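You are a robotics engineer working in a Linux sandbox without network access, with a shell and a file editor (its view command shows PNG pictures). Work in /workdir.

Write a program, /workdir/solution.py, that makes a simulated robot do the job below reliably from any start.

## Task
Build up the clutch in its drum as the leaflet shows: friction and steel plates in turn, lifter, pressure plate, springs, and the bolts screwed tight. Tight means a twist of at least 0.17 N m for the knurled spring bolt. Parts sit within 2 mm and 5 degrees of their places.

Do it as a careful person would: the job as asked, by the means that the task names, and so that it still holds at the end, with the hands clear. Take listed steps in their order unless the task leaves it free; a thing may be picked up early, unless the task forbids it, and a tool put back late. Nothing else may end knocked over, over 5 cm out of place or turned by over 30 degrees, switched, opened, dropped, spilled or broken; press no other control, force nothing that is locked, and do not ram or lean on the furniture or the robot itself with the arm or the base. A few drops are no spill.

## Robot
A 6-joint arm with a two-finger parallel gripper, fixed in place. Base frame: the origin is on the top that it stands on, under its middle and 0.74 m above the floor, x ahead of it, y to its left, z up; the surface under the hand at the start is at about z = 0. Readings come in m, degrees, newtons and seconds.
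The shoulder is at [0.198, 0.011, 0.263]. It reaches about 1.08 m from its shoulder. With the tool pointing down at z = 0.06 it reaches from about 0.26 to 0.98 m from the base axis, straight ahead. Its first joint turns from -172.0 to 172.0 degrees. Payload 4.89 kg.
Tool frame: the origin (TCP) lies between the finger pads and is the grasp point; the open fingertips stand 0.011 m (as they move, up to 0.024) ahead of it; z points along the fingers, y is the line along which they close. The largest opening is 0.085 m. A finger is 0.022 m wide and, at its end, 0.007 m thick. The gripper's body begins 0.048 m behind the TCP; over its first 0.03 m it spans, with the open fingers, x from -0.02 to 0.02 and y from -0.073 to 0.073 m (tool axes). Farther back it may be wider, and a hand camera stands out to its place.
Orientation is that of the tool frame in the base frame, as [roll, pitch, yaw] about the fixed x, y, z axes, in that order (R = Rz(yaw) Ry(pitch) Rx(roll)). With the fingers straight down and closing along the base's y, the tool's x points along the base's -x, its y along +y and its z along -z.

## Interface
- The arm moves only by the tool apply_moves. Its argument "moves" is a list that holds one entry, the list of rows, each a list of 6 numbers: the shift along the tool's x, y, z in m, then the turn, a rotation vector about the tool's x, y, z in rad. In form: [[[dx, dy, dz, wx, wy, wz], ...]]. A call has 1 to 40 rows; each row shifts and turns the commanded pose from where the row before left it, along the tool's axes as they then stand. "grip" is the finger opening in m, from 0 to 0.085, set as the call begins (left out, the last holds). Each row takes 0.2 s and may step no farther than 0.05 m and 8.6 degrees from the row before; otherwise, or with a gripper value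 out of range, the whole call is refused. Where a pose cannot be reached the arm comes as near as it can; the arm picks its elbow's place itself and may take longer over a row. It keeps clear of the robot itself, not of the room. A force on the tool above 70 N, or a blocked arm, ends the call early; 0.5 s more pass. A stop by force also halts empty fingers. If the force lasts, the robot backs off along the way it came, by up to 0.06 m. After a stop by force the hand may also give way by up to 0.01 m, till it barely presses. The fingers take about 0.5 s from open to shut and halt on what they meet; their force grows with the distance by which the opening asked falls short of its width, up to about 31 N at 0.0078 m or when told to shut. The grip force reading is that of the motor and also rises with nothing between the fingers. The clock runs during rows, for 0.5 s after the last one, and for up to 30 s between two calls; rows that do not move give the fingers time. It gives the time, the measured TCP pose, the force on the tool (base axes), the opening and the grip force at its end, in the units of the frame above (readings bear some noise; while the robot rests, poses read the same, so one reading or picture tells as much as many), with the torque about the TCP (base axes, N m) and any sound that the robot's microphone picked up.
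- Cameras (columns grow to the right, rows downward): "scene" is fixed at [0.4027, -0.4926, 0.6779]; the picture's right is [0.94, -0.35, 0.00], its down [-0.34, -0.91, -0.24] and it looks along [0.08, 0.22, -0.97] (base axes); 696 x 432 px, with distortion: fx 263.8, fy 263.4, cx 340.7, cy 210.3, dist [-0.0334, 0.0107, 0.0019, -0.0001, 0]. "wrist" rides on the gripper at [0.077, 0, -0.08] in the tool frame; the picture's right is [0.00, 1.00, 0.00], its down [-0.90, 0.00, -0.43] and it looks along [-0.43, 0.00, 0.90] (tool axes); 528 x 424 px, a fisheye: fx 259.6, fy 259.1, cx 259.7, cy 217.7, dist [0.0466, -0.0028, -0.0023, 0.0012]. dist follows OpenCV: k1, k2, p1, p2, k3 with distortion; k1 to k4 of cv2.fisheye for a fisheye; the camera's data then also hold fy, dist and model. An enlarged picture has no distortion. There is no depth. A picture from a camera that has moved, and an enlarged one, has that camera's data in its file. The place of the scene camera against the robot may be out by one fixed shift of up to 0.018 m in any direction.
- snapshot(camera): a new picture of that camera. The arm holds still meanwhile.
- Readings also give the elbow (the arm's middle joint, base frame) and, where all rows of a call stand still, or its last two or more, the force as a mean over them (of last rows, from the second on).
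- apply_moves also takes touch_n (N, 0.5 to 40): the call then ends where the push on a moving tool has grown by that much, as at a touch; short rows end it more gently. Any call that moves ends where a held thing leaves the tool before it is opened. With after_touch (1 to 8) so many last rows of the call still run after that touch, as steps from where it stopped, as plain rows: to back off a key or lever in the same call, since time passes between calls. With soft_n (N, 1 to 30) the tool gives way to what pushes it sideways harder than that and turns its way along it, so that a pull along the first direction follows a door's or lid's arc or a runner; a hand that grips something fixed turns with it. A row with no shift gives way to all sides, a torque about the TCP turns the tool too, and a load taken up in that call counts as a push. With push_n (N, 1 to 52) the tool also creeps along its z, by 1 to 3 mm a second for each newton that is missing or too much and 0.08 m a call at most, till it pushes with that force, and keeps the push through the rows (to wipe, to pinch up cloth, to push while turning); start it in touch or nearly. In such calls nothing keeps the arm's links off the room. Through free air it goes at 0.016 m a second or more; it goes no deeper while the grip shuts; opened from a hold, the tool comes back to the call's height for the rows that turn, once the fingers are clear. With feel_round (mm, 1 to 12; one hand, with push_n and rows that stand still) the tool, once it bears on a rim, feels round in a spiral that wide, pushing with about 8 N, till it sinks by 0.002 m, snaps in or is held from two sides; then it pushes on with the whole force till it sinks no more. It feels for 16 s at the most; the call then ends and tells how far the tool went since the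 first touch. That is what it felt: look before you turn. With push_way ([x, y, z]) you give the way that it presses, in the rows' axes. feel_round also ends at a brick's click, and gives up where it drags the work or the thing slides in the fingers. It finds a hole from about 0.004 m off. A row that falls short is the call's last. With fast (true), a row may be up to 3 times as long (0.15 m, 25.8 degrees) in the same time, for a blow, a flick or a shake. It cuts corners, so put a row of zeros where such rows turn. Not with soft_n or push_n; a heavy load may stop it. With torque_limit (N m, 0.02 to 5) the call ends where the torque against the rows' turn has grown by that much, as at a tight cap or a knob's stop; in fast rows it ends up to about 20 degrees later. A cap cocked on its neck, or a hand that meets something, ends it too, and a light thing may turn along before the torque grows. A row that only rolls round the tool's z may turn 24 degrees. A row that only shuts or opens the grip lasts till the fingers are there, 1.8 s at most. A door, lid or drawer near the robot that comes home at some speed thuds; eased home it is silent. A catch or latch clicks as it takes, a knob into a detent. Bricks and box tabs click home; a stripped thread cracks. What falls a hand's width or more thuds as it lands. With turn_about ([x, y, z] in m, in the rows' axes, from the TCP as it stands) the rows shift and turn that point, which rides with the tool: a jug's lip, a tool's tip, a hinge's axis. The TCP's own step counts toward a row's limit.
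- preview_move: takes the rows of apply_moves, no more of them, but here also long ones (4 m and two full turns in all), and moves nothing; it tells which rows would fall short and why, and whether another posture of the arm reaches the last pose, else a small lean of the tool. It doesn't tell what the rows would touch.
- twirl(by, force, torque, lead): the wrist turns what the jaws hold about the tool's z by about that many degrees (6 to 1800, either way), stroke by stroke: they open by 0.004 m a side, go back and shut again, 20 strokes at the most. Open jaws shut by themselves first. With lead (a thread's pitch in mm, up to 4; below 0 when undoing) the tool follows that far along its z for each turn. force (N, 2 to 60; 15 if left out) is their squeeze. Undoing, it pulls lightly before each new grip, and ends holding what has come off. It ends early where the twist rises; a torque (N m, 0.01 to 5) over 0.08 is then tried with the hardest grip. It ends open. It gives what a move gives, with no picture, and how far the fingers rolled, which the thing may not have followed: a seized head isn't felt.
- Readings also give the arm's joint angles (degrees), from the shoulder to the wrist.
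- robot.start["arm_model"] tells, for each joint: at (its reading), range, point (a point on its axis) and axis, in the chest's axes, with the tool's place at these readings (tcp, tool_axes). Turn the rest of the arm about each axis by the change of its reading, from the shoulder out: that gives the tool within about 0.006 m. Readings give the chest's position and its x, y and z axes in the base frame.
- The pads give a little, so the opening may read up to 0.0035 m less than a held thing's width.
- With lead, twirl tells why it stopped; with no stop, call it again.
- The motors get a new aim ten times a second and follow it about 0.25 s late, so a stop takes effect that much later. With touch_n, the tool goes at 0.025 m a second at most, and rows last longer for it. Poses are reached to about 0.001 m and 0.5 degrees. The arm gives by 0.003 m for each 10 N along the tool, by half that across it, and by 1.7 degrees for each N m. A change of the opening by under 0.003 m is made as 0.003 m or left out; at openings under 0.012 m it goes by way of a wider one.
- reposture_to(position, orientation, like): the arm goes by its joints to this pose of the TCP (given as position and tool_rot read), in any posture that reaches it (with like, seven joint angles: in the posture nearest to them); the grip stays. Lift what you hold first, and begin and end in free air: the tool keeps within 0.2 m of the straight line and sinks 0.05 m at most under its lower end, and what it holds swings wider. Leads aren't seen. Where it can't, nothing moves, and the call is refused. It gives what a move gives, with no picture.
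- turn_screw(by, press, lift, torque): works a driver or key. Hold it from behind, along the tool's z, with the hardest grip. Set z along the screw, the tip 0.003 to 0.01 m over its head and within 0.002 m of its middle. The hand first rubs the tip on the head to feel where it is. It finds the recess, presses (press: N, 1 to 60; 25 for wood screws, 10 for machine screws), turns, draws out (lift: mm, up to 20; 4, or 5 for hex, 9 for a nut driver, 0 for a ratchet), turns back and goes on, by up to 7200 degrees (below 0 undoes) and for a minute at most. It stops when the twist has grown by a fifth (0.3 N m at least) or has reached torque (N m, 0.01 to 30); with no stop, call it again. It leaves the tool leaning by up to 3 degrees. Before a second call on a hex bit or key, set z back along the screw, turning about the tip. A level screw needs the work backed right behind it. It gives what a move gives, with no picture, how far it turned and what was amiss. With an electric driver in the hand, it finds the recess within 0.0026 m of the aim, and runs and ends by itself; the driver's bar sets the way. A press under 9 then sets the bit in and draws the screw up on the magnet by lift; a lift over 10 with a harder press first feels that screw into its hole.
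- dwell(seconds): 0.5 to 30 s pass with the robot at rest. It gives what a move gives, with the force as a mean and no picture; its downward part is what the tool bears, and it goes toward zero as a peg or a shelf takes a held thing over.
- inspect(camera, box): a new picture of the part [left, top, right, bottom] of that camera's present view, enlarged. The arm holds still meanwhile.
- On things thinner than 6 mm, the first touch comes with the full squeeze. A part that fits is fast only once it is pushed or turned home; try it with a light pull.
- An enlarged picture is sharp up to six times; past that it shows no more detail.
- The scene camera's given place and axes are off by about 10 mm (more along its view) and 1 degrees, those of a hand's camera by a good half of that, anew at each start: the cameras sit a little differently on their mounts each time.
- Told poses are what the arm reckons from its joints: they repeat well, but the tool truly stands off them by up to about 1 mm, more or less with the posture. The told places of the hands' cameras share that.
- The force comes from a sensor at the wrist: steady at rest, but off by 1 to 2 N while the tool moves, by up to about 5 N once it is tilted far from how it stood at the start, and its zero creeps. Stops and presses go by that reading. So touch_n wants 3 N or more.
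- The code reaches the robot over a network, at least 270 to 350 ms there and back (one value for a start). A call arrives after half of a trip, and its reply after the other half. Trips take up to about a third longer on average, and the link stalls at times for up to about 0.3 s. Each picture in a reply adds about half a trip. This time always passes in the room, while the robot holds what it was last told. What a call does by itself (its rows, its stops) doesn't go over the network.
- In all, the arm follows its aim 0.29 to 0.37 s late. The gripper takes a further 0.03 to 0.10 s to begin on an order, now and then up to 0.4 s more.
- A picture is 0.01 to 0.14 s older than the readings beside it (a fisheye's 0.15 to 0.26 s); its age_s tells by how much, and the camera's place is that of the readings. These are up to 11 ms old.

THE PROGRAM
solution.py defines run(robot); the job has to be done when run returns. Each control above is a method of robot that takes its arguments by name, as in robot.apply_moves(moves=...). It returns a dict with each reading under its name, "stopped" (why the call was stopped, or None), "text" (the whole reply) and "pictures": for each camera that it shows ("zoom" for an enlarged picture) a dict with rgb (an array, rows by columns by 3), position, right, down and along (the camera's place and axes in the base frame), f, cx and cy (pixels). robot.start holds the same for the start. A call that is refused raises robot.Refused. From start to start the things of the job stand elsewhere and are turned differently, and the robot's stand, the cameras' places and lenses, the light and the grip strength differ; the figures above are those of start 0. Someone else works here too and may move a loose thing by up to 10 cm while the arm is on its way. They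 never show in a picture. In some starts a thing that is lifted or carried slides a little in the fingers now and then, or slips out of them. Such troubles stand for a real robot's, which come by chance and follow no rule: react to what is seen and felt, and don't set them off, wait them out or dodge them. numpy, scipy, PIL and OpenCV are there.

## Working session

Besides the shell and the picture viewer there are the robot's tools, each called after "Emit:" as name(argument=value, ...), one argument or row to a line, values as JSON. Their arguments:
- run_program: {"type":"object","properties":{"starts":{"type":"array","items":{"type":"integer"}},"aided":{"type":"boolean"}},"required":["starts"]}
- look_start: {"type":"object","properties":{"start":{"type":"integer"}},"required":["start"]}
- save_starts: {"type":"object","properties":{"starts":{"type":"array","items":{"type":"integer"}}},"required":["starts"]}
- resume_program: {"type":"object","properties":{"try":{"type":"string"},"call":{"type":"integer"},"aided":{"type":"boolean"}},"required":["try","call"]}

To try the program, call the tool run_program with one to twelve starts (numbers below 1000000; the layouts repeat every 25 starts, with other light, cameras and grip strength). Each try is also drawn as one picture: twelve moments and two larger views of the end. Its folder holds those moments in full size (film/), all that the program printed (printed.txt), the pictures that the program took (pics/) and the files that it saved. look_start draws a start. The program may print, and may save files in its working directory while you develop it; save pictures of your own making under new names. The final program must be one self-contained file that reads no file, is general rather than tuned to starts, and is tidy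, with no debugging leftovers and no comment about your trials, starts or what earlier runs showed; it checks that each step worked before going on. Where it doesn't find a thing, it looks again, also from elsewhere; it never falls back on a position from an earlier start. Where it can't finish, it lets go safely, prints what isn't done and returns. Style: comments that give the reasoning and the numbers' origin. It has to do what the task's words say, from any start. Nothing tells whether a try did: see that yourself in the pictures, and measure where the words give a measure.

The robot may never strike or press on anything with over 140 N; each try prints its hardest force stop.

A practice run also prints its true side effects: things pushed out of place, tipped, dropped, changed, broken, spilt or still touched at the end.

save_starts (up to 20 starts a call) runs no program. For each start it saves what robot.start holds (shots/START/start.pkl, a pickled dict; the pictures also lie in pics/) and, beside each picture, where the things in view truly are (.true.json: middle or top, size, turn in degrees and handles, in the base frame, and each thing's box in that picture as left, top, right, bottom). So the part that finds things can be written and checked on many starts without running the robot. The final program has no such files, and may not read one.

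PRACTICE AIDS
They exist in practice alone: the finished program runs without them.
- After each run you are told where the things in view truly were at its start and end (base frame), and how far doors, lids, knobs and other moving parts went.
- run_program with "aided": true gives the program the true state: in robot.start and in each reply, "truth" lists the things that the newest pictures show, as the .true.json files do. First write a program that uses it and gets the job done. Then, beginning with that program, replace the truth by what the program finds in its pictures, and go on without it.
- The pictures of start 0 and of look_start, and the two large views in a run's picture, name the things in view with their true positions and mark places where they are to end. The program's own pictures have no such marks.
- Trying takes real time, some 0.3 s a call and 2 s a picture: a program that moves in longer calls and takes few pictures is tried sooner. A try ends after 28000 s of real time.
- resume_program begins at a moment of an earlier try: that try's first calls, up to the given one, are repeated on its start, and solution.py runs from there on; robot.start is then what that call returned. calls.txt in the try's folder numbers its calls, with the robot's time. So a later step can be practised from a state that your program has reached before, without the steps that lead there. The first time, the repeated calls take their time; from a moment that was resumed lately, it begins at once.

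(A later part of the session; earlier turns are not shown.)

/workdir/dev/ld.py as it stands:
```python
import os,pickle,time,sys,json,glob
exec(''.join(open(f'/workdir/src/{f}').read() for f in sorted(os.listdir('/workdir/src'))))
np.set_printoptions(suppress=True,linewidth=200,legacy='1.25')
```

```bash
cd /workdir && cat src/80_job.py
```

```text
# ------------------------------------------------------------------------------------- the job

# A bolt's head stands this high once the thread is run down; the thread is M6, of 1 mm pitch.
BOLT_HOME = 82.1 * MM
# 0.17 N m is asked for; a reading may be off by 0.01 N m.
TIGHT = 0.18
# Spread fingers come forward by up to this much as they close.
SPREAD_RISE = 3.5 * MM
# The fingertips reach 3 mm below the middle of a bolt's head, which keeps them above the boss.
HEAD_GRIP = pinch(FINGERS_DOWN, 24, 3, 0)
# Open fingertips 3 mm over two teeth of a steel plate.
PRESS_GRIP = pinch(FINGERS_DOWN, 85, -4, 0, play=0)
# Where a part that has missed its way in is tried next: mm along the pads, where it may have slid,
# mm across them, and degrees.
PECKS = [(0, 0, 0), (0, 0, 4), (0, 0, -4), (1.5, 0, 0), (-1.5, 0, 0), (0, 1.4, 0), (0, -1.4, 0), (3, 0, 0), (-3, 0, 0),
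         (1.8, 1.6, 0), (-1.8, -1.6, 0), (1.8, -1.6, 0), (-1.8, 1.6, 0), (4.5, 0, 0), (-4.5, 0, 0)]


class Seat:
    """Where a part belongs. At the height mouth it meets the rim of what it goes into, if it misses;
    from the height drop down it is guided well enough to be let go. Heights are in mm over the bench."""

    def __init__(self, kind, foot, height, mouth, drop):
        self.kind, self.pose = kind, foot @ shift(z=height * MM)
        self.mouth, self.drop = foot[2, 3] + mouth * MM, foot[2, 3] + drop * MM
        self.part, self.tight = None, False
        self.tries = self.twists = 0


def leaflet_steps(drum):
    """The seats in the leaflet's order."""
    return ([Seat(FRICTION, drum, 42, 73.5, 66.5), Seat(STEEL, drum, 45, 73, 65), Seat(FRICTION, drum, 47.2, 73.5, 66.5),
             Seat(STEEL, drum, 50, 73, 65), Seat(FRICTION, drum, 52.5, 73.5, 66.5),
             Seat(LIFTER, drum, 53.8, 64.2, 59), Seat(PRESSURE, drum, 61, 80.4, 63)]
            + [Seat(SPRING, drum @ post, 61.5, 78.4, 71) for post in POSTS]
            + [Seat(BOLT, drum @ post, 88.5, 103.5, 88.5) for post in POSTS])


def at_height(pose, height):
    return shift(z=height - pose[2, 3]) @ pose


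class Job:
    """held is the part in the fingers, grip the grip on it as last seen, and way_out the pose in
    free air to go back to while the fingers are down among things."""

    def __init__(self, robot):
        self.robot = robot
        self.arm = Arm(robot)
        self.camera = Camera(self.arm)
        self.bench = Bench(self.arm, self.camera)
        self.held = self.grip = self.way_out = None
        self.seats, self.strays = [], []
        self.surveys, self.reviewed = 0, True

    def empty_seats(self):
        return [seat for seat in self.seats if seat.part not in self.bench.fitted]

    def work(self):
        """Always does the first thing that is not done yet, clearing up after each mishap."""
        for _ in range(25):
            try:
                while self.step():
                    pass
                return
            except (Trouble, self.robot.Refused) as trouble:
                print(f"Setback: {trouble}.")
                if isinstance(trouble, Slipped) and self.held:
                    self.lose(self.held)

    def step(self):
        """Does one more thing; tells whether there was one left that is worth a try."""
        if not self.seats:
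            self.surveys += 1
            if self.surveys > 3:
                return False
            self.bench.survey()
            self.seats = leaflet_steps(self.bench.drum)
        self.recover()
        for seat in self.empty_seats()[:1]:
            seat.tries += 1
            if seat.tries <= 10:
                self.fill(seat)
            return seat.tries <= 10
        # All three bolts are started before any is tightened.
        for seat in self.seats:
            if seat.kind is BOLT and not seat.tight and seat.twists < 3:
                seat.twists += 1
                self.tighten(seat)
                return True
        return False

    def lose(self, part):
        """Notes that a part has to be looked for again, beginning where it last was."""
        if part is self.held:
            part.pose, self.held = self.in_hand(), None
        for parts in (self.bench.loose, self.bench.fitted):
            parts[:] = [other for other in parts if other is not part]
        self.strays.append(part)

    def recover(self):
        """Gets back to an empty hand in free air, with every part accounted for."""
        self.back_out()
        if self.held:
            self.set_down()
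        while self.strays or not self.reviewed:
            if self.strays:
                part = self.strays.pop()
                height = min(part.centre[2], 0.075 if self.bench.in_drum(part) else 0.016)
                self.bench.find_again(part.kind, np.r_[part.centre[:2], height])
            else:
                amiss = self.bench.review()
                self.reviewed = not amiss
                for part in amiss:
                    print(f"Setback: a {part.kind.name} is not in its place.")
                    self.lose(part)

    # ---- choosing what to do

    def site(self, part, pose, grips, **role):
        return Site(self.arm, part.kind, pose, grips, self.bench.solids(part), **role)

    def seat_site(self, part):
        seat = next(seat for seat in self.empty_seats() if seat.kind is part.kind)
        return self.site(part, at_height(seat.pose, seat.drop), part.kind.grips, seat=True)

    def plan(self, part):
        return plan_move(self.site(part, part.pose, part.kind.grips, taking=True), self.seat_site(part))

    def fill(self, seat):
        """Fits the handiest part for this seat, or does what makes that possible."""
        bench, kind = self.bench, seat.kind
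        parts = [part for part in bench.loose if part.kind is kind]
        for part in parts:
            if kind.agrees(part.pose, seat.pose):
                return self.note_fitted(part, seat)
            if kind is STEEL and beside(part.pose, seat.pose) < 4 * MM and part.centre[2] < seat.drop:
                self.coax(part, seat)
                return self.note_fitted(part, seat)
        # Whatever else has fallen into the drum comes out first; so does a bolt, which may hide its spring.
        if any(self.lay_aside(part) for part in bench.loose if bench.in_drum(part) and (part not in parts or kind is BOLT)):
            return None
        if not parts:
            # A spring that has slipped out of the fingers may have dropped into its cup.
            part = Part(kind, seat.pose)
            return self.note_fitted(part, seat) if kind is SPRING and bench.sits(part, bench.look_in()) else bench.search([kind])
        free = [part for part in parts if not bench.blocker(part)]
        plans = [(move, part) for part in free for move in [self.plan(part)] if move]
        move, part = min(plans, key=lambda plan: plan[0].cost, default=(None, None))
        if move is None:
            # A part that lies badly is laid somewhere better; else whatever is in its way is.
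            neighbours = [other for other in bench.loose for part in parts if other is bench.blocker(part)
                          or other.kind.small and 0 < beside(other.pose, part.pose) < kind.size + 0.04]
            if not any(self.lay_aside(part) for part in free + neighbours):
                for part in parts:
                    self.lose(part)
                raise Trouble(f"no way to take hold of a {kind.name}")
        elif not self.lay_aside(part, move.cost - 0.7):
            self.take(part, move)
            self.put(at_height(seat.pose, seat.drop), seat)

    def note_fitted(self, part, seat):
        """Counts the part as fitted, until the look that is now due says otherwise."""
        if part in self.bench.loose:
            self.bench.loose.remove(part)
        self.bench.fitted.append(part)
        part.pose, seat.part, seat.tight, self.reviewed = seat.pose, part, False, False

    def lay_aside(self, part, limit=np.inf):
        """Lays the part where it can be taken well, if both moves together cost less than the limit."""
        kind = part.kind
        if limit < 2:
            return False
        here, seat = self.site(part, part.pose, kind.all_grips, taking=True), self.seat_site(part)
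        for poses in itertools.islice(self.bench.parking(part), 4):
            options = []
            for pose in poses:
                onward = plan_move(self.site(part, pose, kind.grips, taking=True), seat)
                move = onward and plan_move(here, self.site(part, pose, kind.all_grips))
                if move:
                    options.append((move.cost + onward.cost, move, pose))
            cost, move, pose = min(options, key=lambda option: option[0], default=(np.inf, None, None))
            if cost < limit:
                self.take(part, move)
                self.put(pose)
                return True
        return False

    # ---- taking and putting

    def in_hand(self):
        return self.arm.pose @ inverse(self.grip.pose)

    def go_to(self, reach, gap=None):
        """Travels to the start of the straight way in."""
        load = None if self.held is None else place_spheres(inverse(self.grip.pose)[None], self.held.kind.spheres)[0]
        if not self.arm.travel(shift(*reach.way * RUN_IN) @ reach.tool, reach.side, self.bench.solids(), gap, load):
            raise Trouble("no free way for the arm")

    def go_in(self, reach, grip):
        """Feels its way in, and returns how far short it ended."""
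        arm, near, end = self.arm, 9 * MM, SPREAD_RISE if grip.squeeze else 0
        self.way_out = arm.aim
        arm.settle(shift(*reach.way * RUN_IN) @ reach.tool, 0.7 * MM)
        if not arm.feel(reach.way * (near - RUN_IN), step=2.5 * MM):
            arm.settle(shift(*reach.way * near) @ reach.tool)
            arm.feel(reach.way * (end - near))
        return (arm.pose - reach.tool)[:3, 3] @ reach.way - end

    def back_out(self):
        if self.way_out is not None:
            # 15 N is far more than any part weighs, so that much means a snag.
            if self.arm.feel((self.way_out - self.arm.aim)[:3, 3], 15, 4 * MM):
                if self.held:
                    self.let_go()
                raise Trouble("the hand snagged on its way out")
            self.way_out = None

    def let_go(self):
        self.lose(self.held)
        self.arm.rest(4, self.grip.release)

    def take(self, part, move):
        arm, grip, name = self.arm, move.grip, part.kind.name
        self.go_to(move.pick, grip.entry)
        if not self.bench.confirm(part):
            self.lose(part)
            raise Trouble(f"a {name} is not where it was seen")
        self.reviewed &= not self.bench.in_drum(part)
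        if self.go_in(move.pick, grip) > 2.5 * MM:
            self.lose(part)
            raise Trouble(f"the fingers met something on the way to a {name}")
        rise = 0
        if grip.squeeze:
            arm.rest(4, grip.width - 1.5 * MM)
            arm.feel((move.pick.tool - arm.pose)[2, 3] * UP, step=0.7 * MM)
            rise = fingertip(grip.width) - fingertip(OPEN)
        # The fingers centre the part between them; along them it stays where it lay.
        miss = carry(inverse(move.pick.tool), arm.pose[:3, 3])
        self.held, self.grip = part, grip._replace(pose=grip.pose @ shift(miss[0], 0, miss[2] + rise))
        self.bench.loose.remove(part)
        arm.rest(4, grip.squeeze)
        # Spread fingers give at their joints, so their gap tells nothing.
        if not grip.squeeze and not -4 * MM < arm.gap - grip.width < 2.5 * MM:
            self.let_go()
            raise Trouble(f"the fingers did not get hold of a {name}")
        self.back_out()
        self.check_hold()

    def check_hold(self):
        """Looks at the part in the fingers. It is taken to sit as it was gripped, unless it fits the
        picture clearly better slid or turned. One picture tells how far off a small thing is only to
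        2 mm, so each millimetre along the line of sight has to earn another half per cent of support."""
        kind = self.held.kind
        view = self.camera.shoot(self.in_hand()[:3, 3], kind.size + 0.015)
        hold = inverse(self.grip.pose)
        view.pose, view.hand, view.target = self.camera.mount, hand_blocks(np.eye(4), self.arm.gap), hold[:3, 3]
        sight = turn(y=np.arctan2(*(hold[:3, 3] - view.eye)[::2]))
        firm = fit(kind.shape, hold, [view], 1.5 * MM, (0.3, 0.1, 0.1, 0.5, 0.5, 0.5), frame=sight)
        slides = itertools.product((0, 4, -4), [0], (0, 2.5, -2.5, 5, -5) if kind.small else [0])
        starts = ([shift(*sight[:3, :3] @ slide * MM) @ hold for slide in slides]
                  + [hold @ turn(z=spin * DEG) for spin in (-14, -7, 7, 14) if kind is PRESSURE])
        give = (4, 0.1, 0.15, 0.5, 4, 0.5) if kind.small else (4, 0.2, 2, 5, 5, 5)
        poses = np.array([firm] + [fit(kind.shape, start, [view], 3 * MM, give, frame=sight) for start in starts])
        shares = np.array([support(kind.shape, pose, [view], slack=0.6 * MM) for pose in poses])
        doubt = np.where(kind.small, 0.15 + 0.005 * abs((poses[1:] - hold)[:, :3, 3] @ sight[:3, 2]) / MM, 0.02)
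        best = np.argmax(shares - np.r_[0, doubt])
        say('    hold', np.round(shares[[0, best]], 2), ((poses[best] - hold)[:3, 3] / MM).round(1), (rotvec(poses[best] @ inverse(hold)) / DEG).round(), truth_err(kind, self.arm.pose @ hold), truth_err(kind, self.arm.pose @ poses[best]), P(self.arm.pose @ poses[best])); LOG[-1].update(hold=hold, kind=kind.name)
        if shares[best] < 0.3:
            self.back_down()
            raise Trouble(f"the {kind.name} is not seen in the fingers")
        self.grip = self.grip._replace(pose=inverse(poses[best]))

    def back_down(self):
        """Lowers whatever may be in the fingers till it touches or nearly does, and lets go."""
        arm = self.arm
        self.way_out = arm.aim
        drops = np.arange(0, 0.4, 2 * MM)
        poses = np.array([shift(z=-drop) @ arm.pose for drop in drops])
        room = arm.room(poses, arm.kin.joints(poses, arm.side), self.grip.release, self.bench.solids())
        arm.feel(-UP * drops[max((room < 3 * MM).argmax() - 1, 0)], step=3 * MM)
        self.let_go()

    def reach_for(self, pose, seat=False):
        """How to bring the part to the pose, as it now sits in the fingers; None if that is not possible."""
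        for more in np.arange(4) * MM:
            grip = self.grip._replace(berth=min(self.grip.berth, 0))
            reach = self.site(self.held, shift(z=more) @ pose, [grip], seat=seat).reach(0)
            if reach:
                return reach
        return None

    def put(self, pose, seat=None):
        """Brings the held part to the pose and lets go."""
        for arrived in (False, True):
            if arrived:
                self.check_hold()
            reach = self.reach_for(pose, bool(seat))
            if reach is None:
                raise Trouble(f"the {self.held.kind.name} has shifted too far in the fingers")
            self.go_to(reach)
        if seat:
            self.insert(reach, seat)
            self.note_fitted(self.held, seat)
            self.held = None
            self.arm.rest(4, self.grip.release)
        else:
            self.go_in(reach, self.grip)
            self.let_go()
        self.back_out()

    def set_down(self):
        self.held.pose = self.in_hand()
        for poses in itertools.islice(self.bench.parking(self.held), 3):
            options = [(reach.cost, pose) for pose in poses for reach in [self.reach_for(pose)] if reach]
            if options:
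                return self.put(min(options, key=lambda option: option[0])[1])
        return self.back_down()

    def insert(self, reach, seat):
        """Lowers the part into its seat, as deep as the fingers have room. Where it lands on a rim
        instead, it is lifted a little and tried again close by."""
        arm = self.arm
        self.way_out, self.reviewed = arm.aim, False
        upright = reach.tool @ inverse(self.grip.pose)
        across = unit(reach.tool[:3, 1] * [1, 1, 0])
        heights = np.arange(upright[2, 3], seat.pose[2, 3] - 2.5 * MM, -0.5 * MM)
        tools = np.array([at_height(upright, height) @ self.grip.pose for height in heights])
        room = arm.room(tools, arm.kin.joints(tools, arm.side), self.grip.release, self.bench.solids())
        lowest = heights[np.cumprod(room[1:] > 1.5 * MM).sum()]
        above = seat.mouth + 5 * MM
        arm.line(at_height(upright, above) @ self.grip.pose, 5 * MM)
        for x, y, spin in (peck for peck in PECKS if not (seat.kind.small and peck[2])):
            aside = shift(*(x * np.cross(across, UP) + y * across) * MM)
            arm.settle(aside @ at_height(upright, above) @ turn(z=spin * DEG) @ self.grip.pose)
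            # A part that rubs on its way in stops the move too; it goes on under a firmer push.
            for force in (4, 7, 7, 7):
                before = self.in_hand()[2, 3]
                met = arm.feel((lowest - before) * UP, force)
                if not met or self.in_hand()[2, 3] < seat.drop + 1.5 * MM:
                    return
                if self.in_hand()[2, 3] > before - 0.7 * MM:
                    break
            above = self.in_hand()[2, 3] + 4 * MM
            if arm.feel(4 * MM * UP, 5) and seat.kind is BOLT:
                return  # It resists a pull, so its thread has caught.
        raise Trouble(f"the {seat.kind.name} does not go in")

    def approach(self, part, grip):
        """Brings the empty fingers straight down to a part in the drum."""
        reach = self.site(part, level(part.pose), [grip], seat=True).reach(0)
        if reach is None:
            raise Trouble(f"the hand does not get at the {part.kind.name}")
        self.go_to(reach, grip.entry)
        self.reviewed = False
        return reach, self.go_in(reach, grip)

    def coax(self, plate, seat):
        """A steel plate that lies on top of the hub's splines leaves no room for a grip. Two
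        fingertips press on it and steer it round till it drops."""
        arm = self.arm
        self.approach(plate, PRESS_GRIP)
        arm.feel(-6 * MM * UP)
        home = shift(*(seat.pose - plate.pose)[:2, 3]) @ arm.aim
        amiss = wrap(yaw_of(plate.pose) - yaw_of(seat.pose), 45 * DEG)
        # The plate follows the fingertips only about half of the way.
        stops = [arm.aim] + [home @ turn(z=spin) for spin in (amiss, 3 * amiss + 5 * DEG, 3 * amiss - 10 * DEG, amiss)]
        arm.follow([arm.aim] * 5 + [pose for a, b in zip(stops, stops[1:]) for pose in straight(a, b, MM, 1.5 * DEG)],
                   push_n=8)

    # ---- the bolts

    def tighten(self, seat):
        """Runs a bolt down by its knurled head, from straight above, and tightens it."""
        arm, bolt = self.arm, seat.part
        reach, short = self.approach(bolt, HEAD_GRIP)
        if short > 3 * MM:
            raise Trouble("the fingers met something on the way to a bolt's head")
        roll, home = arm.q[5], self.bench.drum[2, 3] + BOLT_HOME
        # It takes six turns; the rest is for a thread that is slow to catch.
        for turns in (3, 2, 2, 1, 1):
            arm.note(self.robot.twirl(by=360 * turns, force=15, torque=TIGHT, lead=1))
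            say('      twirl', arm.reply["fingers rolled"], arm.reply["strokes"], round((arm.q[5] - roll) / DEG), arm.reply["stopped"])
            stiff = arm.reply["stopped"]
            bolt.pose = at_height(bolt.pose, max(bolt.centre[2] - arm.reply["fingers rolled"] / 360 * MM, home))
            arm.roll_to(roll, HEAD_GRIP.entry)
            arm.settle(at_height(reach.tool, (bolt.pose @ HEAD_GRIP.pose)[2, 3]), 0.8 * MM)
            if stiff and self.twist():
                bolt.pose, seat.tight = at_height(bolt.pose, home), True
                return
        raise Trouble("a bolt does not get tight")

    def twist(self):
        """Turns the bolt on with the hardest grip till the pads slip, as twirl stops at the first peak
        of the torque. Tells whether the bolt has twice stood the twist asked for with the hand at rest;
        it takes several readings, for the hand often eases off as it halts."""
        arm, borne = self.arm, []
        for strokes in ([240], [20] * 12):
            arm.roll_to(min(arm.q[5], arm.kin.limits[5, 1] - sum(strokes) * DEG))
            idle = arm.reply["ft_torque"][2]
            arm.rest(4, 0)
            for stroke in strokes:
                arm.follow([arm.aim @ turn(z=angle * DEG) for angle in (*range(18, stroke, 20), stroke)])
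                borne.append(arm.reply["ft_torque"][2] - idle)
                tight = len(borne) > 3 and sorted(borne)[-2] >= TIGHT
                if tight:
                    break
            say('      tw', np.round(borne, 2), arm.force, arm.reply['finger_force'])
            arm.rest(4, HEAD_GRIP.entry)
        return tight

    # ---- the end

    def stand_clear(self):
        """Ends with an empty hand, well above the bench."""
        for step in (self.back_out, self.back_out, lambda: self.held and self.set_down(),
                     lambda: self.held and self.back_down(), self.back_out):
            with suppress(Trouble, self.robot.Refused):
                step()
        with suppress(Trouble, self.robot.Refused):
            if self.seats:
                self.camera.go_see(self.bench.drum[:3, 3], 0.34, self.bench.solids())

    def undone(self):
        todo = ([f"fitting a {seat.kind.name}" for seat in self.empty_seats()]
                + ["tightening a bolt" for seat in self.seats if seat.kind is BOLT and not seat.tight])
        return todo if self.seats else ["all of the clutch"]


def run(robot):
    job = Job(robot)
    try:
        job.work()
    except Exception as error:  # Whatever went wrong, the hand still has to let go safely.
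        print(f"Stopped: {error!r}.")
    job.stand_clear()
    print(f"Not done: {', '.join(job.undone())}." if job.undone() else "The clutch is built up and its bolts are tight.")
```

```bash
cd /workdir && cat dev/data.py dev/sub.py dev/revt.py dev/selfc.py dev/ext.py; grep -n "PRINT" runs/032_start58/log.txt | head -40
```

```text
exec(open('/workdir/dev/ld.py').read())
STARTS=[0,3,5,8,10,12,13,15,16,18,22,23]
def load(s):
    p=s if isinstance(s,str) else f'/workdir/runs/{"023" if s==4 else "024"}_start{s}/L.pkl'
    L=pickle.load(open(p,'rb'))
    for e in (L['L'] if isinstance(L,dict) else L):
        r=e['pic']['rgb']
        if isinstance(r,tuple): r=np.fromfile(p.replace('L.pkl','png.bin'),np.uint8,r[1],offset=r[0])
        e['pic']['rgb']=cv2.imdecode(r,1)
    return L
def mont(ims,n,out,W=None,labels=None):
    ims=[np.clip(i,0,255).astype(np.uint8) for i in ims]
    ims=[np.dstack([i]*3) if i.ndim==2 else i for i in ims]
    if W: ims=[cv2.resize(i,(W,int(i.shape[0]*W/i.shape[1])),interpolation=cv2.INTER_AREA if W<i.shape[1] else cv2.INTER_CUBIC) for i in ims]
    h=max(i.shape[0] for i in ims); w=max(i.shape[1] for i in ims)
    o=np.zeros((h*((len(ims)+n-1)//n),w*n,3),np.uint8)
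    for k,i in enumerate(ims):
        i=np.ascontiguousarray(i)
        if labels: cv2.putText(i,str(labels[k]),(3,12),0,0.42,(0,255,255),1)
        o[k//n*h:k//n*h+i.shape[0],k%n*w:k%n*w+i.shape[1]]=i
    cv2.imwrite(out,o[...,::-1])
def truths(L):
    T={}
    for e in L:
        for t in e['truth'] or []: T[(t['name'],round(t['centre'][0],2),round(t['centre'][1],2))]=t
    return list(T.values())
def V(e,fix=np.eye(4)):
    v=View(e['pic'],fix,hand_blocks(e['tool'],e['gap'])); v.target=v.hit([264,264],0.01); return v
def draw(shape,pose,v,im=None,k=1,others=(),reach=0.8e-3):
    im=cv2.resize(v.rgb,None,fx=k,fy=k,interpolation=cv2.INTER_CUBIC) if im is None else im
    p,a,g,o,s=find_edges(shape,pose,[v],reach,others); j=np.arange(len(p)),(s/(1+(o/5e-4)**2)).argmax(1); o,s=o[j],s[j]
    for q,oo,ss in zip(v.project(p),o,s):
        cv2.circle(im,tuple(int(c) for c in ((q+0.5)*k-0.5)*16),16,(0,255,0) if ss>0.5 and abs(oo)<max(4e-4,0.8*v.grain(pose[:3,3])) else (255,0,255),-1,cv2.LINE_AA,4)
    return im
def wire(solids,v,im=None,col=(0,255,0)):
    im=v.rgb.copy() if im is None else im
    for so in solids:
        if so.is_tube:
            E=[(np.array([np.cos(a)*so.size[1],np.sin(a)*so.size[1],z]),np.array([np.cos(a+.27)*so.size[1],np.sin(a+.27)*so.size[1],z])) for a in compass(24) for z in(-so.size[2],so.size[2])]
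        else: E=[(a*so.size,b*so.size) for a in CORNERS for b in CORNERS if abs(a-b).sum()==2]
        for a,b in E:
            P=carry(so.pose,np.linspace(a,b,30)); P=P[carry(inverse(v.pose),P)[:,2]>0.02]
            if len(P)>1: cv2.polylines(im,[v.project(P).clip(-1e4,1e4).astype(np.int32)],False,col,1)
    return im
CAL=pickle.load(open('/workdir/dev/cal.pkl','rb'))
def raw(v): return v.rgb
def sub(path, old, new, count=1):
    import glob
    path = glob.glob(f'/workdir/src/{path}*')[0] if '/' not in path else path
    s = open(path).read()
    assert s.count(old) >= 1, (path, old)
    open(path, 'w').write(s.replace(old, new, count))
def cut(path, first, last, new):
    """replace from `first` up to (not including) `last` (None = end)"""
    import glob
    path = glob.glob(f'/workdir/src/{path}*')[0] if '/' not in path else path
    s = open(path).read()
    a = s.index(first); b = len(s) if last is None else s.index(last, a + 1)
    open(path, 'w').write(s[:a] + new + s[b:])
# replays review / confirm / examine offline on logged pictures
exec(open('/workdir/dev/data.py').read())
import types
K={k.name:k for k in KINDS}
def say(*a): print(*a)
def truth_err(k,p): return ''
def P(T): return f"({T[0,3]/MM:.1f} {T[1,3]/MM:.1f} {T[2,3]/MM:.1f} y{yaw_of(T)/DEG:.0f} t{tilt_of(T)/DEG:.0f})"
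def bench_at(L,i,n=2):
    E=L['L']; b=Bench(None,None); b.drum,b.leaflet,b.fixtures=L['drum'],L['leaflet'],{LOW_FIXTURES[k]:p for k,p in L['fixtures'].items()}
    b.arm=types.SimpleNamespace(kin=types.SimpleNamespace(foot=np.array([.06,0,.263])))
    for nm,p,f in E[i]['parts']: (b.fitted if f else b.loose).append(Part(K[nm],p))
    it=itertools.cycle([VV(e) for e in E[i:i+n]])
    b.camera=types.SimpleNamespace(go_see=lambda *a:True,shoot=lambda *a:next(it))
    return b
def VV(e): return View(e['pic'],e['fix'],hand_blocks(e['tool'],e['gap']),e['target'])
if __name__=='__main__' and sys.argv[0].endswith('revt.py'):
    for s,i,kind in ((4,115,BOLT),(6,112,SPRING)):
        L=load(f'runs/029_start{s}/L.pkl'); b=bench_at(L,i); print([p.kind.name for p in b.review(b.fitted[-1:]+b.fitted[8:9])]); p=b.fitted.pop()
        if s==6: b.fitted.pop(8)
        r=b.examine([kind],np.r_[p.centre[:2],0.075]); print(r and P(r.pose),[(t['centre'],t['tilt']) for t in L['L'][i]['truth'] if 'spring' in t['name']])
    L=load('runs/029_start4/L.pkl')
    for i in (86,94,112):
        b=bench_at(L,i,1); b.confirm(min(b.loose,key=lambda p:np.linalg.norm(p.centre-L['L'][i]['target'])))
exec(open('/workdir/dev/revt.py').read())
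import glob,re
def parts(kin,T,q,gap):
    outer,upper,base=kin.link_spheres(q); bulk=place_spheres(T,HAND_BULK); hand=[place_spheres(T,g) for g in [HAND_BODY]+finger_spheres(gap)]
    return np.array([room_between(bulk,upper),room_between(bulk,base),room_between(outer[:,4:],upper[:,:13]),room_between(outer[:,4:],base),room_between(bulk[:,-1:],outer[:,:8]),room_round(outer,ROBOT_STAND,.2),room_round(hand[0],ROBOT_STAND,.2),np.min([room_round(h,ROBOT_STAND,.2) for h in hand[1:]],0)])[:,0]/MM
if sys.argv[0].endswith('selfc.py'):
 print('hand-up hand-base wr-up wr-base cam-fore wr-stand body-stand fing-stand')
 for d in sorted(glob.glob('runs/03[12]_*')):
    E=pickle.load(open(d+'/L.pkl','rb'))['L']; kin=Kinematics(pickle.load(open(f"shots/{int(d.split('start')[1])%25}/start.pkl",'rb'))); lines=open(d+'/log.txt').read().split('\n'); seen=set()
    for k,l in enumerate(lines):
        if ' confirm ' not in l: continue
        i=int(l.split()[2][1:]); e=E[i]; j=k+1
        while 'apply_moves  [' in lines[j]: j+=1
        if "'grip': 0.07" in lines[j] or "'grip': 0.08" in lines[j]: j+=2
        if j==k+1: continue
        T=e['tool'].copy(); T[:3,3]=np.array(re.search(r'\[([^\]]*)\]',lines[j-1])[1].split(),float)*MM
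        kin.limits+=np.array([-3,3])*DEG; q=kin.joints(T,np.sign(e['q'][4])); kin.limits-=np.array([-3,3])*DEG
        r=parts(kin,T[None],q,e['gap']); key=tuple((q[0]/0.1).round())
        if (r.min()<22 or 'met some' in lines[j]) and key not in seen: seen.add(key); print(d[-2:],i,'MET' if 'met some' in lines[j] else '   ',P(T),(q[0]/DEG).round().astype(int),r.round().astype(int))
exec(open('/workdir/dev/revt.py').read())
for d in sys.argv[1:]:
    L=load(f'runs/{d}/L.pkl'); E=L['L']; i=0
    while i<len(E)-1:
        if 'examine' in E[i].get('by',[]) and 'examine' in E[i+1].get('by',[]) and np.allclose(E[i]['target'],E[i+1]['target']):
            if E[i]['radius']<0.05:
                b=bench_at(L,i); T=[t for t in E[i]['truth'] if any(k in t['name'] for k in ('bolt','spring','lifter')) and np.linalg.norm(t['centre']-E[i]['target'])<0.03]
                kinds=[LIFTER] if T and 'lifter' in T[0]['name'] else [SPRING,BOLT]
                r=b.examine(kinds,E[i]['target'])
                print(d,i,r and (r.kind.name,P(r.pose)),[(t['name'],(np.array(t['centre'])/MM).round(),t['tilt']) for t in T],flush=True)
            i+=2
        else: i+=1
40:387 c127 p54 PRINT Setback: a steel plate is not where it was seen.
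65:457 c158 p62 PRINT Setback: a friction plate is not where it was seen.
85:525 c193 p69 PRINT Setback: a friction plate is not in its place.
160:852 c333 p96 PRINT Setback: the fingers did not get hold of a pressure plate.
223:1083 c473 p104 PRINT Setback: the pressure plate does not go in.
291:1348 c628 p112 PRINT Setback: the pressure plate does not go in.
360:1616 c785 p120 PRINT Setback: the pressure plate does not go in.
409:1788 c874 p131 PRINT Setback: a spring is not where it was seen.
499:2119 c1019 p154 PRINT Setback: a bolt is not where it was seen.
543:2267 c1089 p162 PRINT Setback: a bolt is not where it was seen.
708:3002 c1318 p183 PRINT calls 1318 pics 184 t 3001.9 cpu 207 missing [] fixtures 3 MB 196
```

```bash
cd /workdir && head -75 runs/032_start58/log.txt | cut -c1-220
```

```text
0 c0 p-1 > find_drum
115 c42 p22 > gather [10]
140 c46 p24   examine [friction plate] [429.8 148.1  15. ] -> friction plate(427.3 148.9 15.9 y3 t0){err [-1.7 -0.1 -0.1] y-42 t0}
151 c50 p26   examine [friction plate] [325.1 560.7  15. ] -> friction plate(321.3 558.1 15.7 y27 t0){err [-1.7 -1.9 -0.3] y-64 t0}
160 c54 p28   examine [friction plate] [155.7 545.6  15. ] -> friction plate(154.0 545.9 15.8 y5 t0){err [-1.  -2.1 -0.2] y-86 t0}
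170 c58 p30   examine [steel plate] [140.5 718.   15. ] -> steel plate(141.9 715.4 15.1 y16 t0){err [-1.1 -1.6  0.1] y-75 t0}
178 c62 p32   examine [steel plate] [311.3 728.8  15. ] -> steel plate(308.9 727.4 15.0 y38 t0){err [-2.1 -1.6  0. ] y-53 t0}
192 c66 p34   examine [pressure plate] [ 313.7 -165.    15. ] -> pressure plate(313.1 -164.1 17.2 y82 t0){err [-1.9  0.9  1.2] y111 t0}
208 c70 p36   examine [spring,bolt] [434.8 326.3  15. ] -> spring(433.3 326.8 8.1 y-143 t90){err [-2.7 -0.2  0.1] y126 t90}
224 c74 p38   examine [spring,bolt] [ 38.6 260.7  15. ] -> spring(36.8 257.9 8.7 y61 t90){err [-1.2 -1.1  0.7] y-30 t90}
237 c78 p40   examine [spring,bolt] [201.8 379.7  15. ] -> bolt(198.7 377.0 14.2 y-16 t90){err [-1.3 -1.   2.2] y163 t90}
252 c82 p42   examine [spring,bolt] [387.9 -33.1  15. ] -> bolt(386.8 -36.4 12.1 y-171 t90){err [-1.8  0.1  0.1] y8 t90}
266 c86 p44   examine [spring,bolt] [228.1 288.2  15. ] -> bolt(228.9 286.1 22.6 y-126 t91){err [-1.9 -1.4  0.7] y53 t90}
279 c90 p46   examine [spring] [375.3 287.2  15. ] -> spring(374.5 291.1 19.5 y69 t89){err [-1.5  0.1  1.5] y-21 t90}
310 c94 p48   examine [lifter] [323.9 168.4  15. ] -> lifter(324.8 172.8 10.6 y4 t110){err [-1.3 -0.2  0.3] y98 t111}
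310 c94 p48 > search [6]
310 c94 p48   plan friction plate(427.3 148.9 15.9 y3 t0){err [-1.7 -0.1 -0.1] y-42 t0} -> Move(0.0 w82 g0.0 <0.0 lean0 cam-0.0 s1 way1.0> <0.0 lean0 cam-0.0 s1 way1.0>)
310 c94 p48   plan friction plate(321.3 558.1 15.7 y27 t0){err [-1.7 -1.9 -0.3] y-64 t0} -> Move(0.0 w82 g0.0 <0.0 lean0 cam-0.0 s1 way1.0> <0.0 lean0 cam-0.0 s1 way1.0>)
310 c94 p48   plan friction plate(154.0 545.9 15.8 y5 t0){err [-1.  -2.1 -0.2] y-86 t0} -> Move(0.0 w82 g0.0 <0.0 lean0 cam-0.0 s1 way1.0> <0.0 lean0 cam-0.0 s1 way1.0>)
310 c94 p48 > take friction plate(321.3 558.1 15.7 y27 t0){err [-1.7 -1.9 -0.3] y-64 t0} Move(0.0 w82 g0.0 <0.0 lean0 cam-0.0 s1 way1.0> <0.0 lean0 cam-0.0 s1 way1.0>)
320 c96 p49     confirm 0.87 0.8 0.1
326 c98 p49    . apply_moves  [321.8 558.3  33.5] F [0.7, 0.7, 1.0] Tz 0.03 gap 73.2  
335 c104 p49    . apply_moves  [321.8 558.3  28.5] F [-0.1, 0.8, 1.0] Tz 0.04 gap 73.2  
337 c105 p49    . apply_moves {'grip': 0.08} [321.7 558.2  28.5] F [0.6, 0.1, 0.2] Tz 0.04 gap 79.9  
339 c106 p49    . apply_moves  [321.6 558.2  24.8] F [0.4, 0.6, 0.5] Tz 0.03 gap 79.9  
341 c107 p49    . apply_moves {'grip': 0.085} [321.6 558.3  24.6] F [0.7, 0.2, 0.2] Tz 0.03 gap 84.5  
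344 c108 p49    . apply_moves  [321.3 558.9  68.9] F [0.1, 0.6, 0.7] Tz 0.01 gap 84.5  
344 c109 p50     hold [0.61 0.72] [-0.8  0.5  0.9] [-1.  0. -1.] {err [-0.9 -0.   0.2] y-64 t0} {err [-1.7 -0.3 -0.8] y-64 t0} (320.3 558.7 60.2 y163 t1)
344 c109 p50 > put (308.7 348.3 66.8 y1 t0) Seat
351 c111 p51     hold [0.67 0.85] [ 0.6  0.8 -0.2] [ 1. -1.  1.] {err [0.1 0.8 0. ] y134 t1} {err [-0.7  1.6  0.2] y134 t1} (307.3 350.6 111.2 y-0 t1)
369 c119 p51    . apply_moves  [309.9 348.   73.1] F [0.1, 0.2, -0.3] Tz 0.03 gap 84.5  
371 c120 p51    . apply_moves {'grip': 0.0765} [309.8 348.   73.1] F [-0.2, -0.2, -0.2] Tz 0.05 gap 77.5  
375 c121 p51    . apply_moves  [309.6 348.3 119.8] F [-0.8, 0.2, 0.8] Tz 0.0 gap 77.5  
381 c125 p53     sits friction plate 0.77 (0.3 1.0 -0.3 y-0 t0) {err [-2.3 -1.7  0.3] y-135 t0}
381 c125 p53   plan steel plate(141.9 715.4 15.1 y16 t0){err [-1.1 -1.6  0.1] y-75 t0} -> Move(0.0 w77 g0.0 <0.0 lean0 cam-0.0 s1 way1.0> <0.0 lean0 cam-0.0 s1 way1.0>)
381 c125 p53   plan steel plate(308.9 727.4 15.0 y38 t0){err [-2.1 -1.6  0. ] y-53 t0} -> Move(0.0 w77 g0.0 <0.0 lean0 cam-0.0 s1 way1.0> <0.0 lean0 cam-0.0 s1 way1.0>)
381 c125 p53 > take steel plate(141.9 715.4 15.1 y16 t0){err [-1.1 -1.6  0.1] y-75 t0} Move(0.0 w77 g0.0 <0.0 lean0 cam-0.0 s1 way1.0> <0.0 lean0 cam-0.0 s1 way1.0>)
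387 c127 p54     confirm 0.91 2.5 0.6
387 c127 p54 ! take Trouble a steel plate is not where it was seen 
387 c127 p54 PRINT Setback: a steel plate is not where it was seen.
387 c127 p54 > find_again steel plate [141.9 715.4  15.1]
394 c131 p56   examine [steel plate] [141.9 715.4  15.1] -> steel plate(142.3 716.5 15.0 y16 t0){err [-0.7 -0.5  0. ] y-75 t0}
394 c131 p56   plan steel plate(308.9 727.4 15.0 y38 t0){err [-2.1 -1.6  0. ] y-53 t0} -> Move(0.0 w77 g0.0 <0.0 lean0 cam-0.0 s1 way1.0> <0.0 lean0 cam-0.0 s1 way1.0>)
394 c131 p56   plan steel plate(142.3 716.5 15.0 y16 t0){err [-0.7 -0.5  0. ] y-75 t0} -> Move(0.0 w77 g0.0 <0.0 lean0 cam-0.0 s1 way1.0> <0.0 lean0 cam-0.0 s1 way1.0>)
394 c131 p56 > take steel plate(308.9 727.4 15.0 y38 t0){err [-2.1 -1.6  0. ] y-53 t0} Move(0.0 w77 g0.0 <0.0 lean0 cam-0.0 s1 way1.0> <0.0 lean0 cam-0.0 s1 way1.0>)
402 c133 p57     confirm 0.96 0.7 0.2
406 c134 p57    . apply_moves  [308.9 727.6  34.5] F [0.4, 0.9, 0.9] Tz 0.02 gap 68.4  
408 c135 p57    . apply_moves  [308.7 727.8  28.5] F [0.8, -0.2, 1.3] Tz 0.02 gap 68.4  
410 c136 p57    . apply_moves {'grip': 0.0755} [308.6 727.8  28.5] F [0.8, 0.3, 1.3] Tz 0.03 gap 75.1  
412 c137 p57    . apply_moves  [308.8 728.   26. ] F [-0.4, 0.1, 0.1] Tz 0.03 gap 75.1  
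414 c138 p57    . apply_moves {'grip': 0.085} [308.8 728.   25.8] F [0.0, 0.3, -0.5] Tz 0.02 gap 85.7  
417 c139 p57    . apply_moves  [308.7 727.8  69.4] F [0.1, 0.9, -1.5] Tz 0.02 gap 85.7  
417 c140 p58     hold [0.66 0.95] [ 0.1  1.  -0.4] [-0. -0. -1.] {err [-1.1 -0.2 -0.5] y-53 t0} {err [-1.1 -1.2 -0.1] y-53 t0} (308.9 726.8 61.9 y173 t0)
417 c140 p58 > put (308.7 348.3 65.3 y1 t0) Seat
425 c142 p59     hold [0.94 0.94] [-0.   0.2 -0. ] [0. 0. 0.] {err [-0.2  1.2  0.1] y135 t0} {err [-0.1  1.4  0.2] y135 t0} (309.9 348.4 110.2 y1 t0)
441 c150 p59    . apply_moves  [308.3 347.8  73.2] F [0.5, 1.3, 0.1] Tz 0.0 gap 85.2  
443 c151 p59    . apply_moves {'grip': 0.07200000000000001} [308.2 347.3  73.6] F [-0.6, 0.4, 0.7] Tz 0.02 gap 72.0  
446 c152 p59    . apply_moves  [308.6 346.9 119.1] F [0.1, 0.6, 0.2] Tz 0.0 gap 72.0  
452 c156 p61     sits steel plate 0.74 (0.2 1.8 -0.5 y0 t1) {err [-1.3 -1.7  0.3] y136 t0}
452 c156 p61   plan friction plate(427.3 148.9 15.9 y3 t0){err [-1.7 -0.1 -0.1] y-42 t0} -> Move(0.0 w82 g0.0 <0.0 lean0 cam-0.0 s1 way1.0> <0.0 lean0 cam-0.0 s1 way1.0>)
452 c156 p61   plan friction plate(154.0 545.9 15.8 y5 t0){err [-1.  -2.1 -0.2] y-86 t0} -> Move(0.0 w82 g0.0 <0.0 lean0 cam-0.0 s1 way1.0> <0.0 lean0 cam-0.0 s1 way1.0>)
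452 c156 p61 > take friction plate(154.0 545.9 15.8 y5 t0){err [-1.  -2.1 -0.2] y-86 t0} Move(0.0 w82 g0.0 <0.0 lean0 cam-0.0 s1 way1.0> <0.0 lean0 cam-0.0 s1 way1.0>)
457 c158 p62     confirm 0.83 2.5 0.6
457 c158 p62 ! take Trouble a friction plate is not where it was seen 
457 c158 p62 PRINT Setback: a friction plate is not where it was seen.
457 c158 p62 > find_again friction plate [154.  545.9  15.8]
464 c162 p64   examine [friction plate] [154.  545.9  15.8] -> friction plate(154.5 547.0 15.7 y5 t0){err [-0.5 -1.  -0.3] y-86 t0}
464 c162 p64   plan friction plate(427.3 148.9 15.9 y3 t0){err [-1.7 -0.1 -0.1] y-42 t0} -> Move(0.0 w82 g0.0 <0.0 lean0 cam-0.0 s1 way1.0> <0.0 lean0 cam-0.0 s1 way1.0>)
464 c162 p64   plan friction plate(154.5 547.0 15.7 y5 t0){err [-0.5 -1.  -0.3] y-86 t0} -> Move(0.0 w82 g0.0 <0.0 lean0 cam-0.0 s1 way1.0> <0.0 lean0 cam-0.0 s1 way1.0>)
464 c162 p64 > take friction plate(154.5 547.0 15.7 y5 t0){err [-0.5 -1.  -0.3] y-86 t0} Move(0.0 w82 g0.0 <0.0 lean0 cam-0.0 s1 way1.0> <0.0 lean0 cam-0.0 s1 way1.0>)
469 c164 p65     confirm 0.83 1.2 0.6
475 c166 p65    . apply_moves  [154.8 546.9  34.2] F [0.2, 0.7, 0.3] Tz 0.03 gap 72.7  
483 c172 p65    . apply_moves  [155.1 547.2  28.8] F [0.6, 0.8, -0.4] Tz 0.01 gap 72.7  
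485 c173 p65    . apply_moves {'grip': 0.08} [154.  547.3  28.8] F [-0.1, 0.6, -0.4] Tz 0.02 gap 79.9  
487 c174 p65    . apply_moves  [154.7 546.5  25.4] F [0.3, 1.1, 0.3] Tz 0.03 gap 79.9  
```

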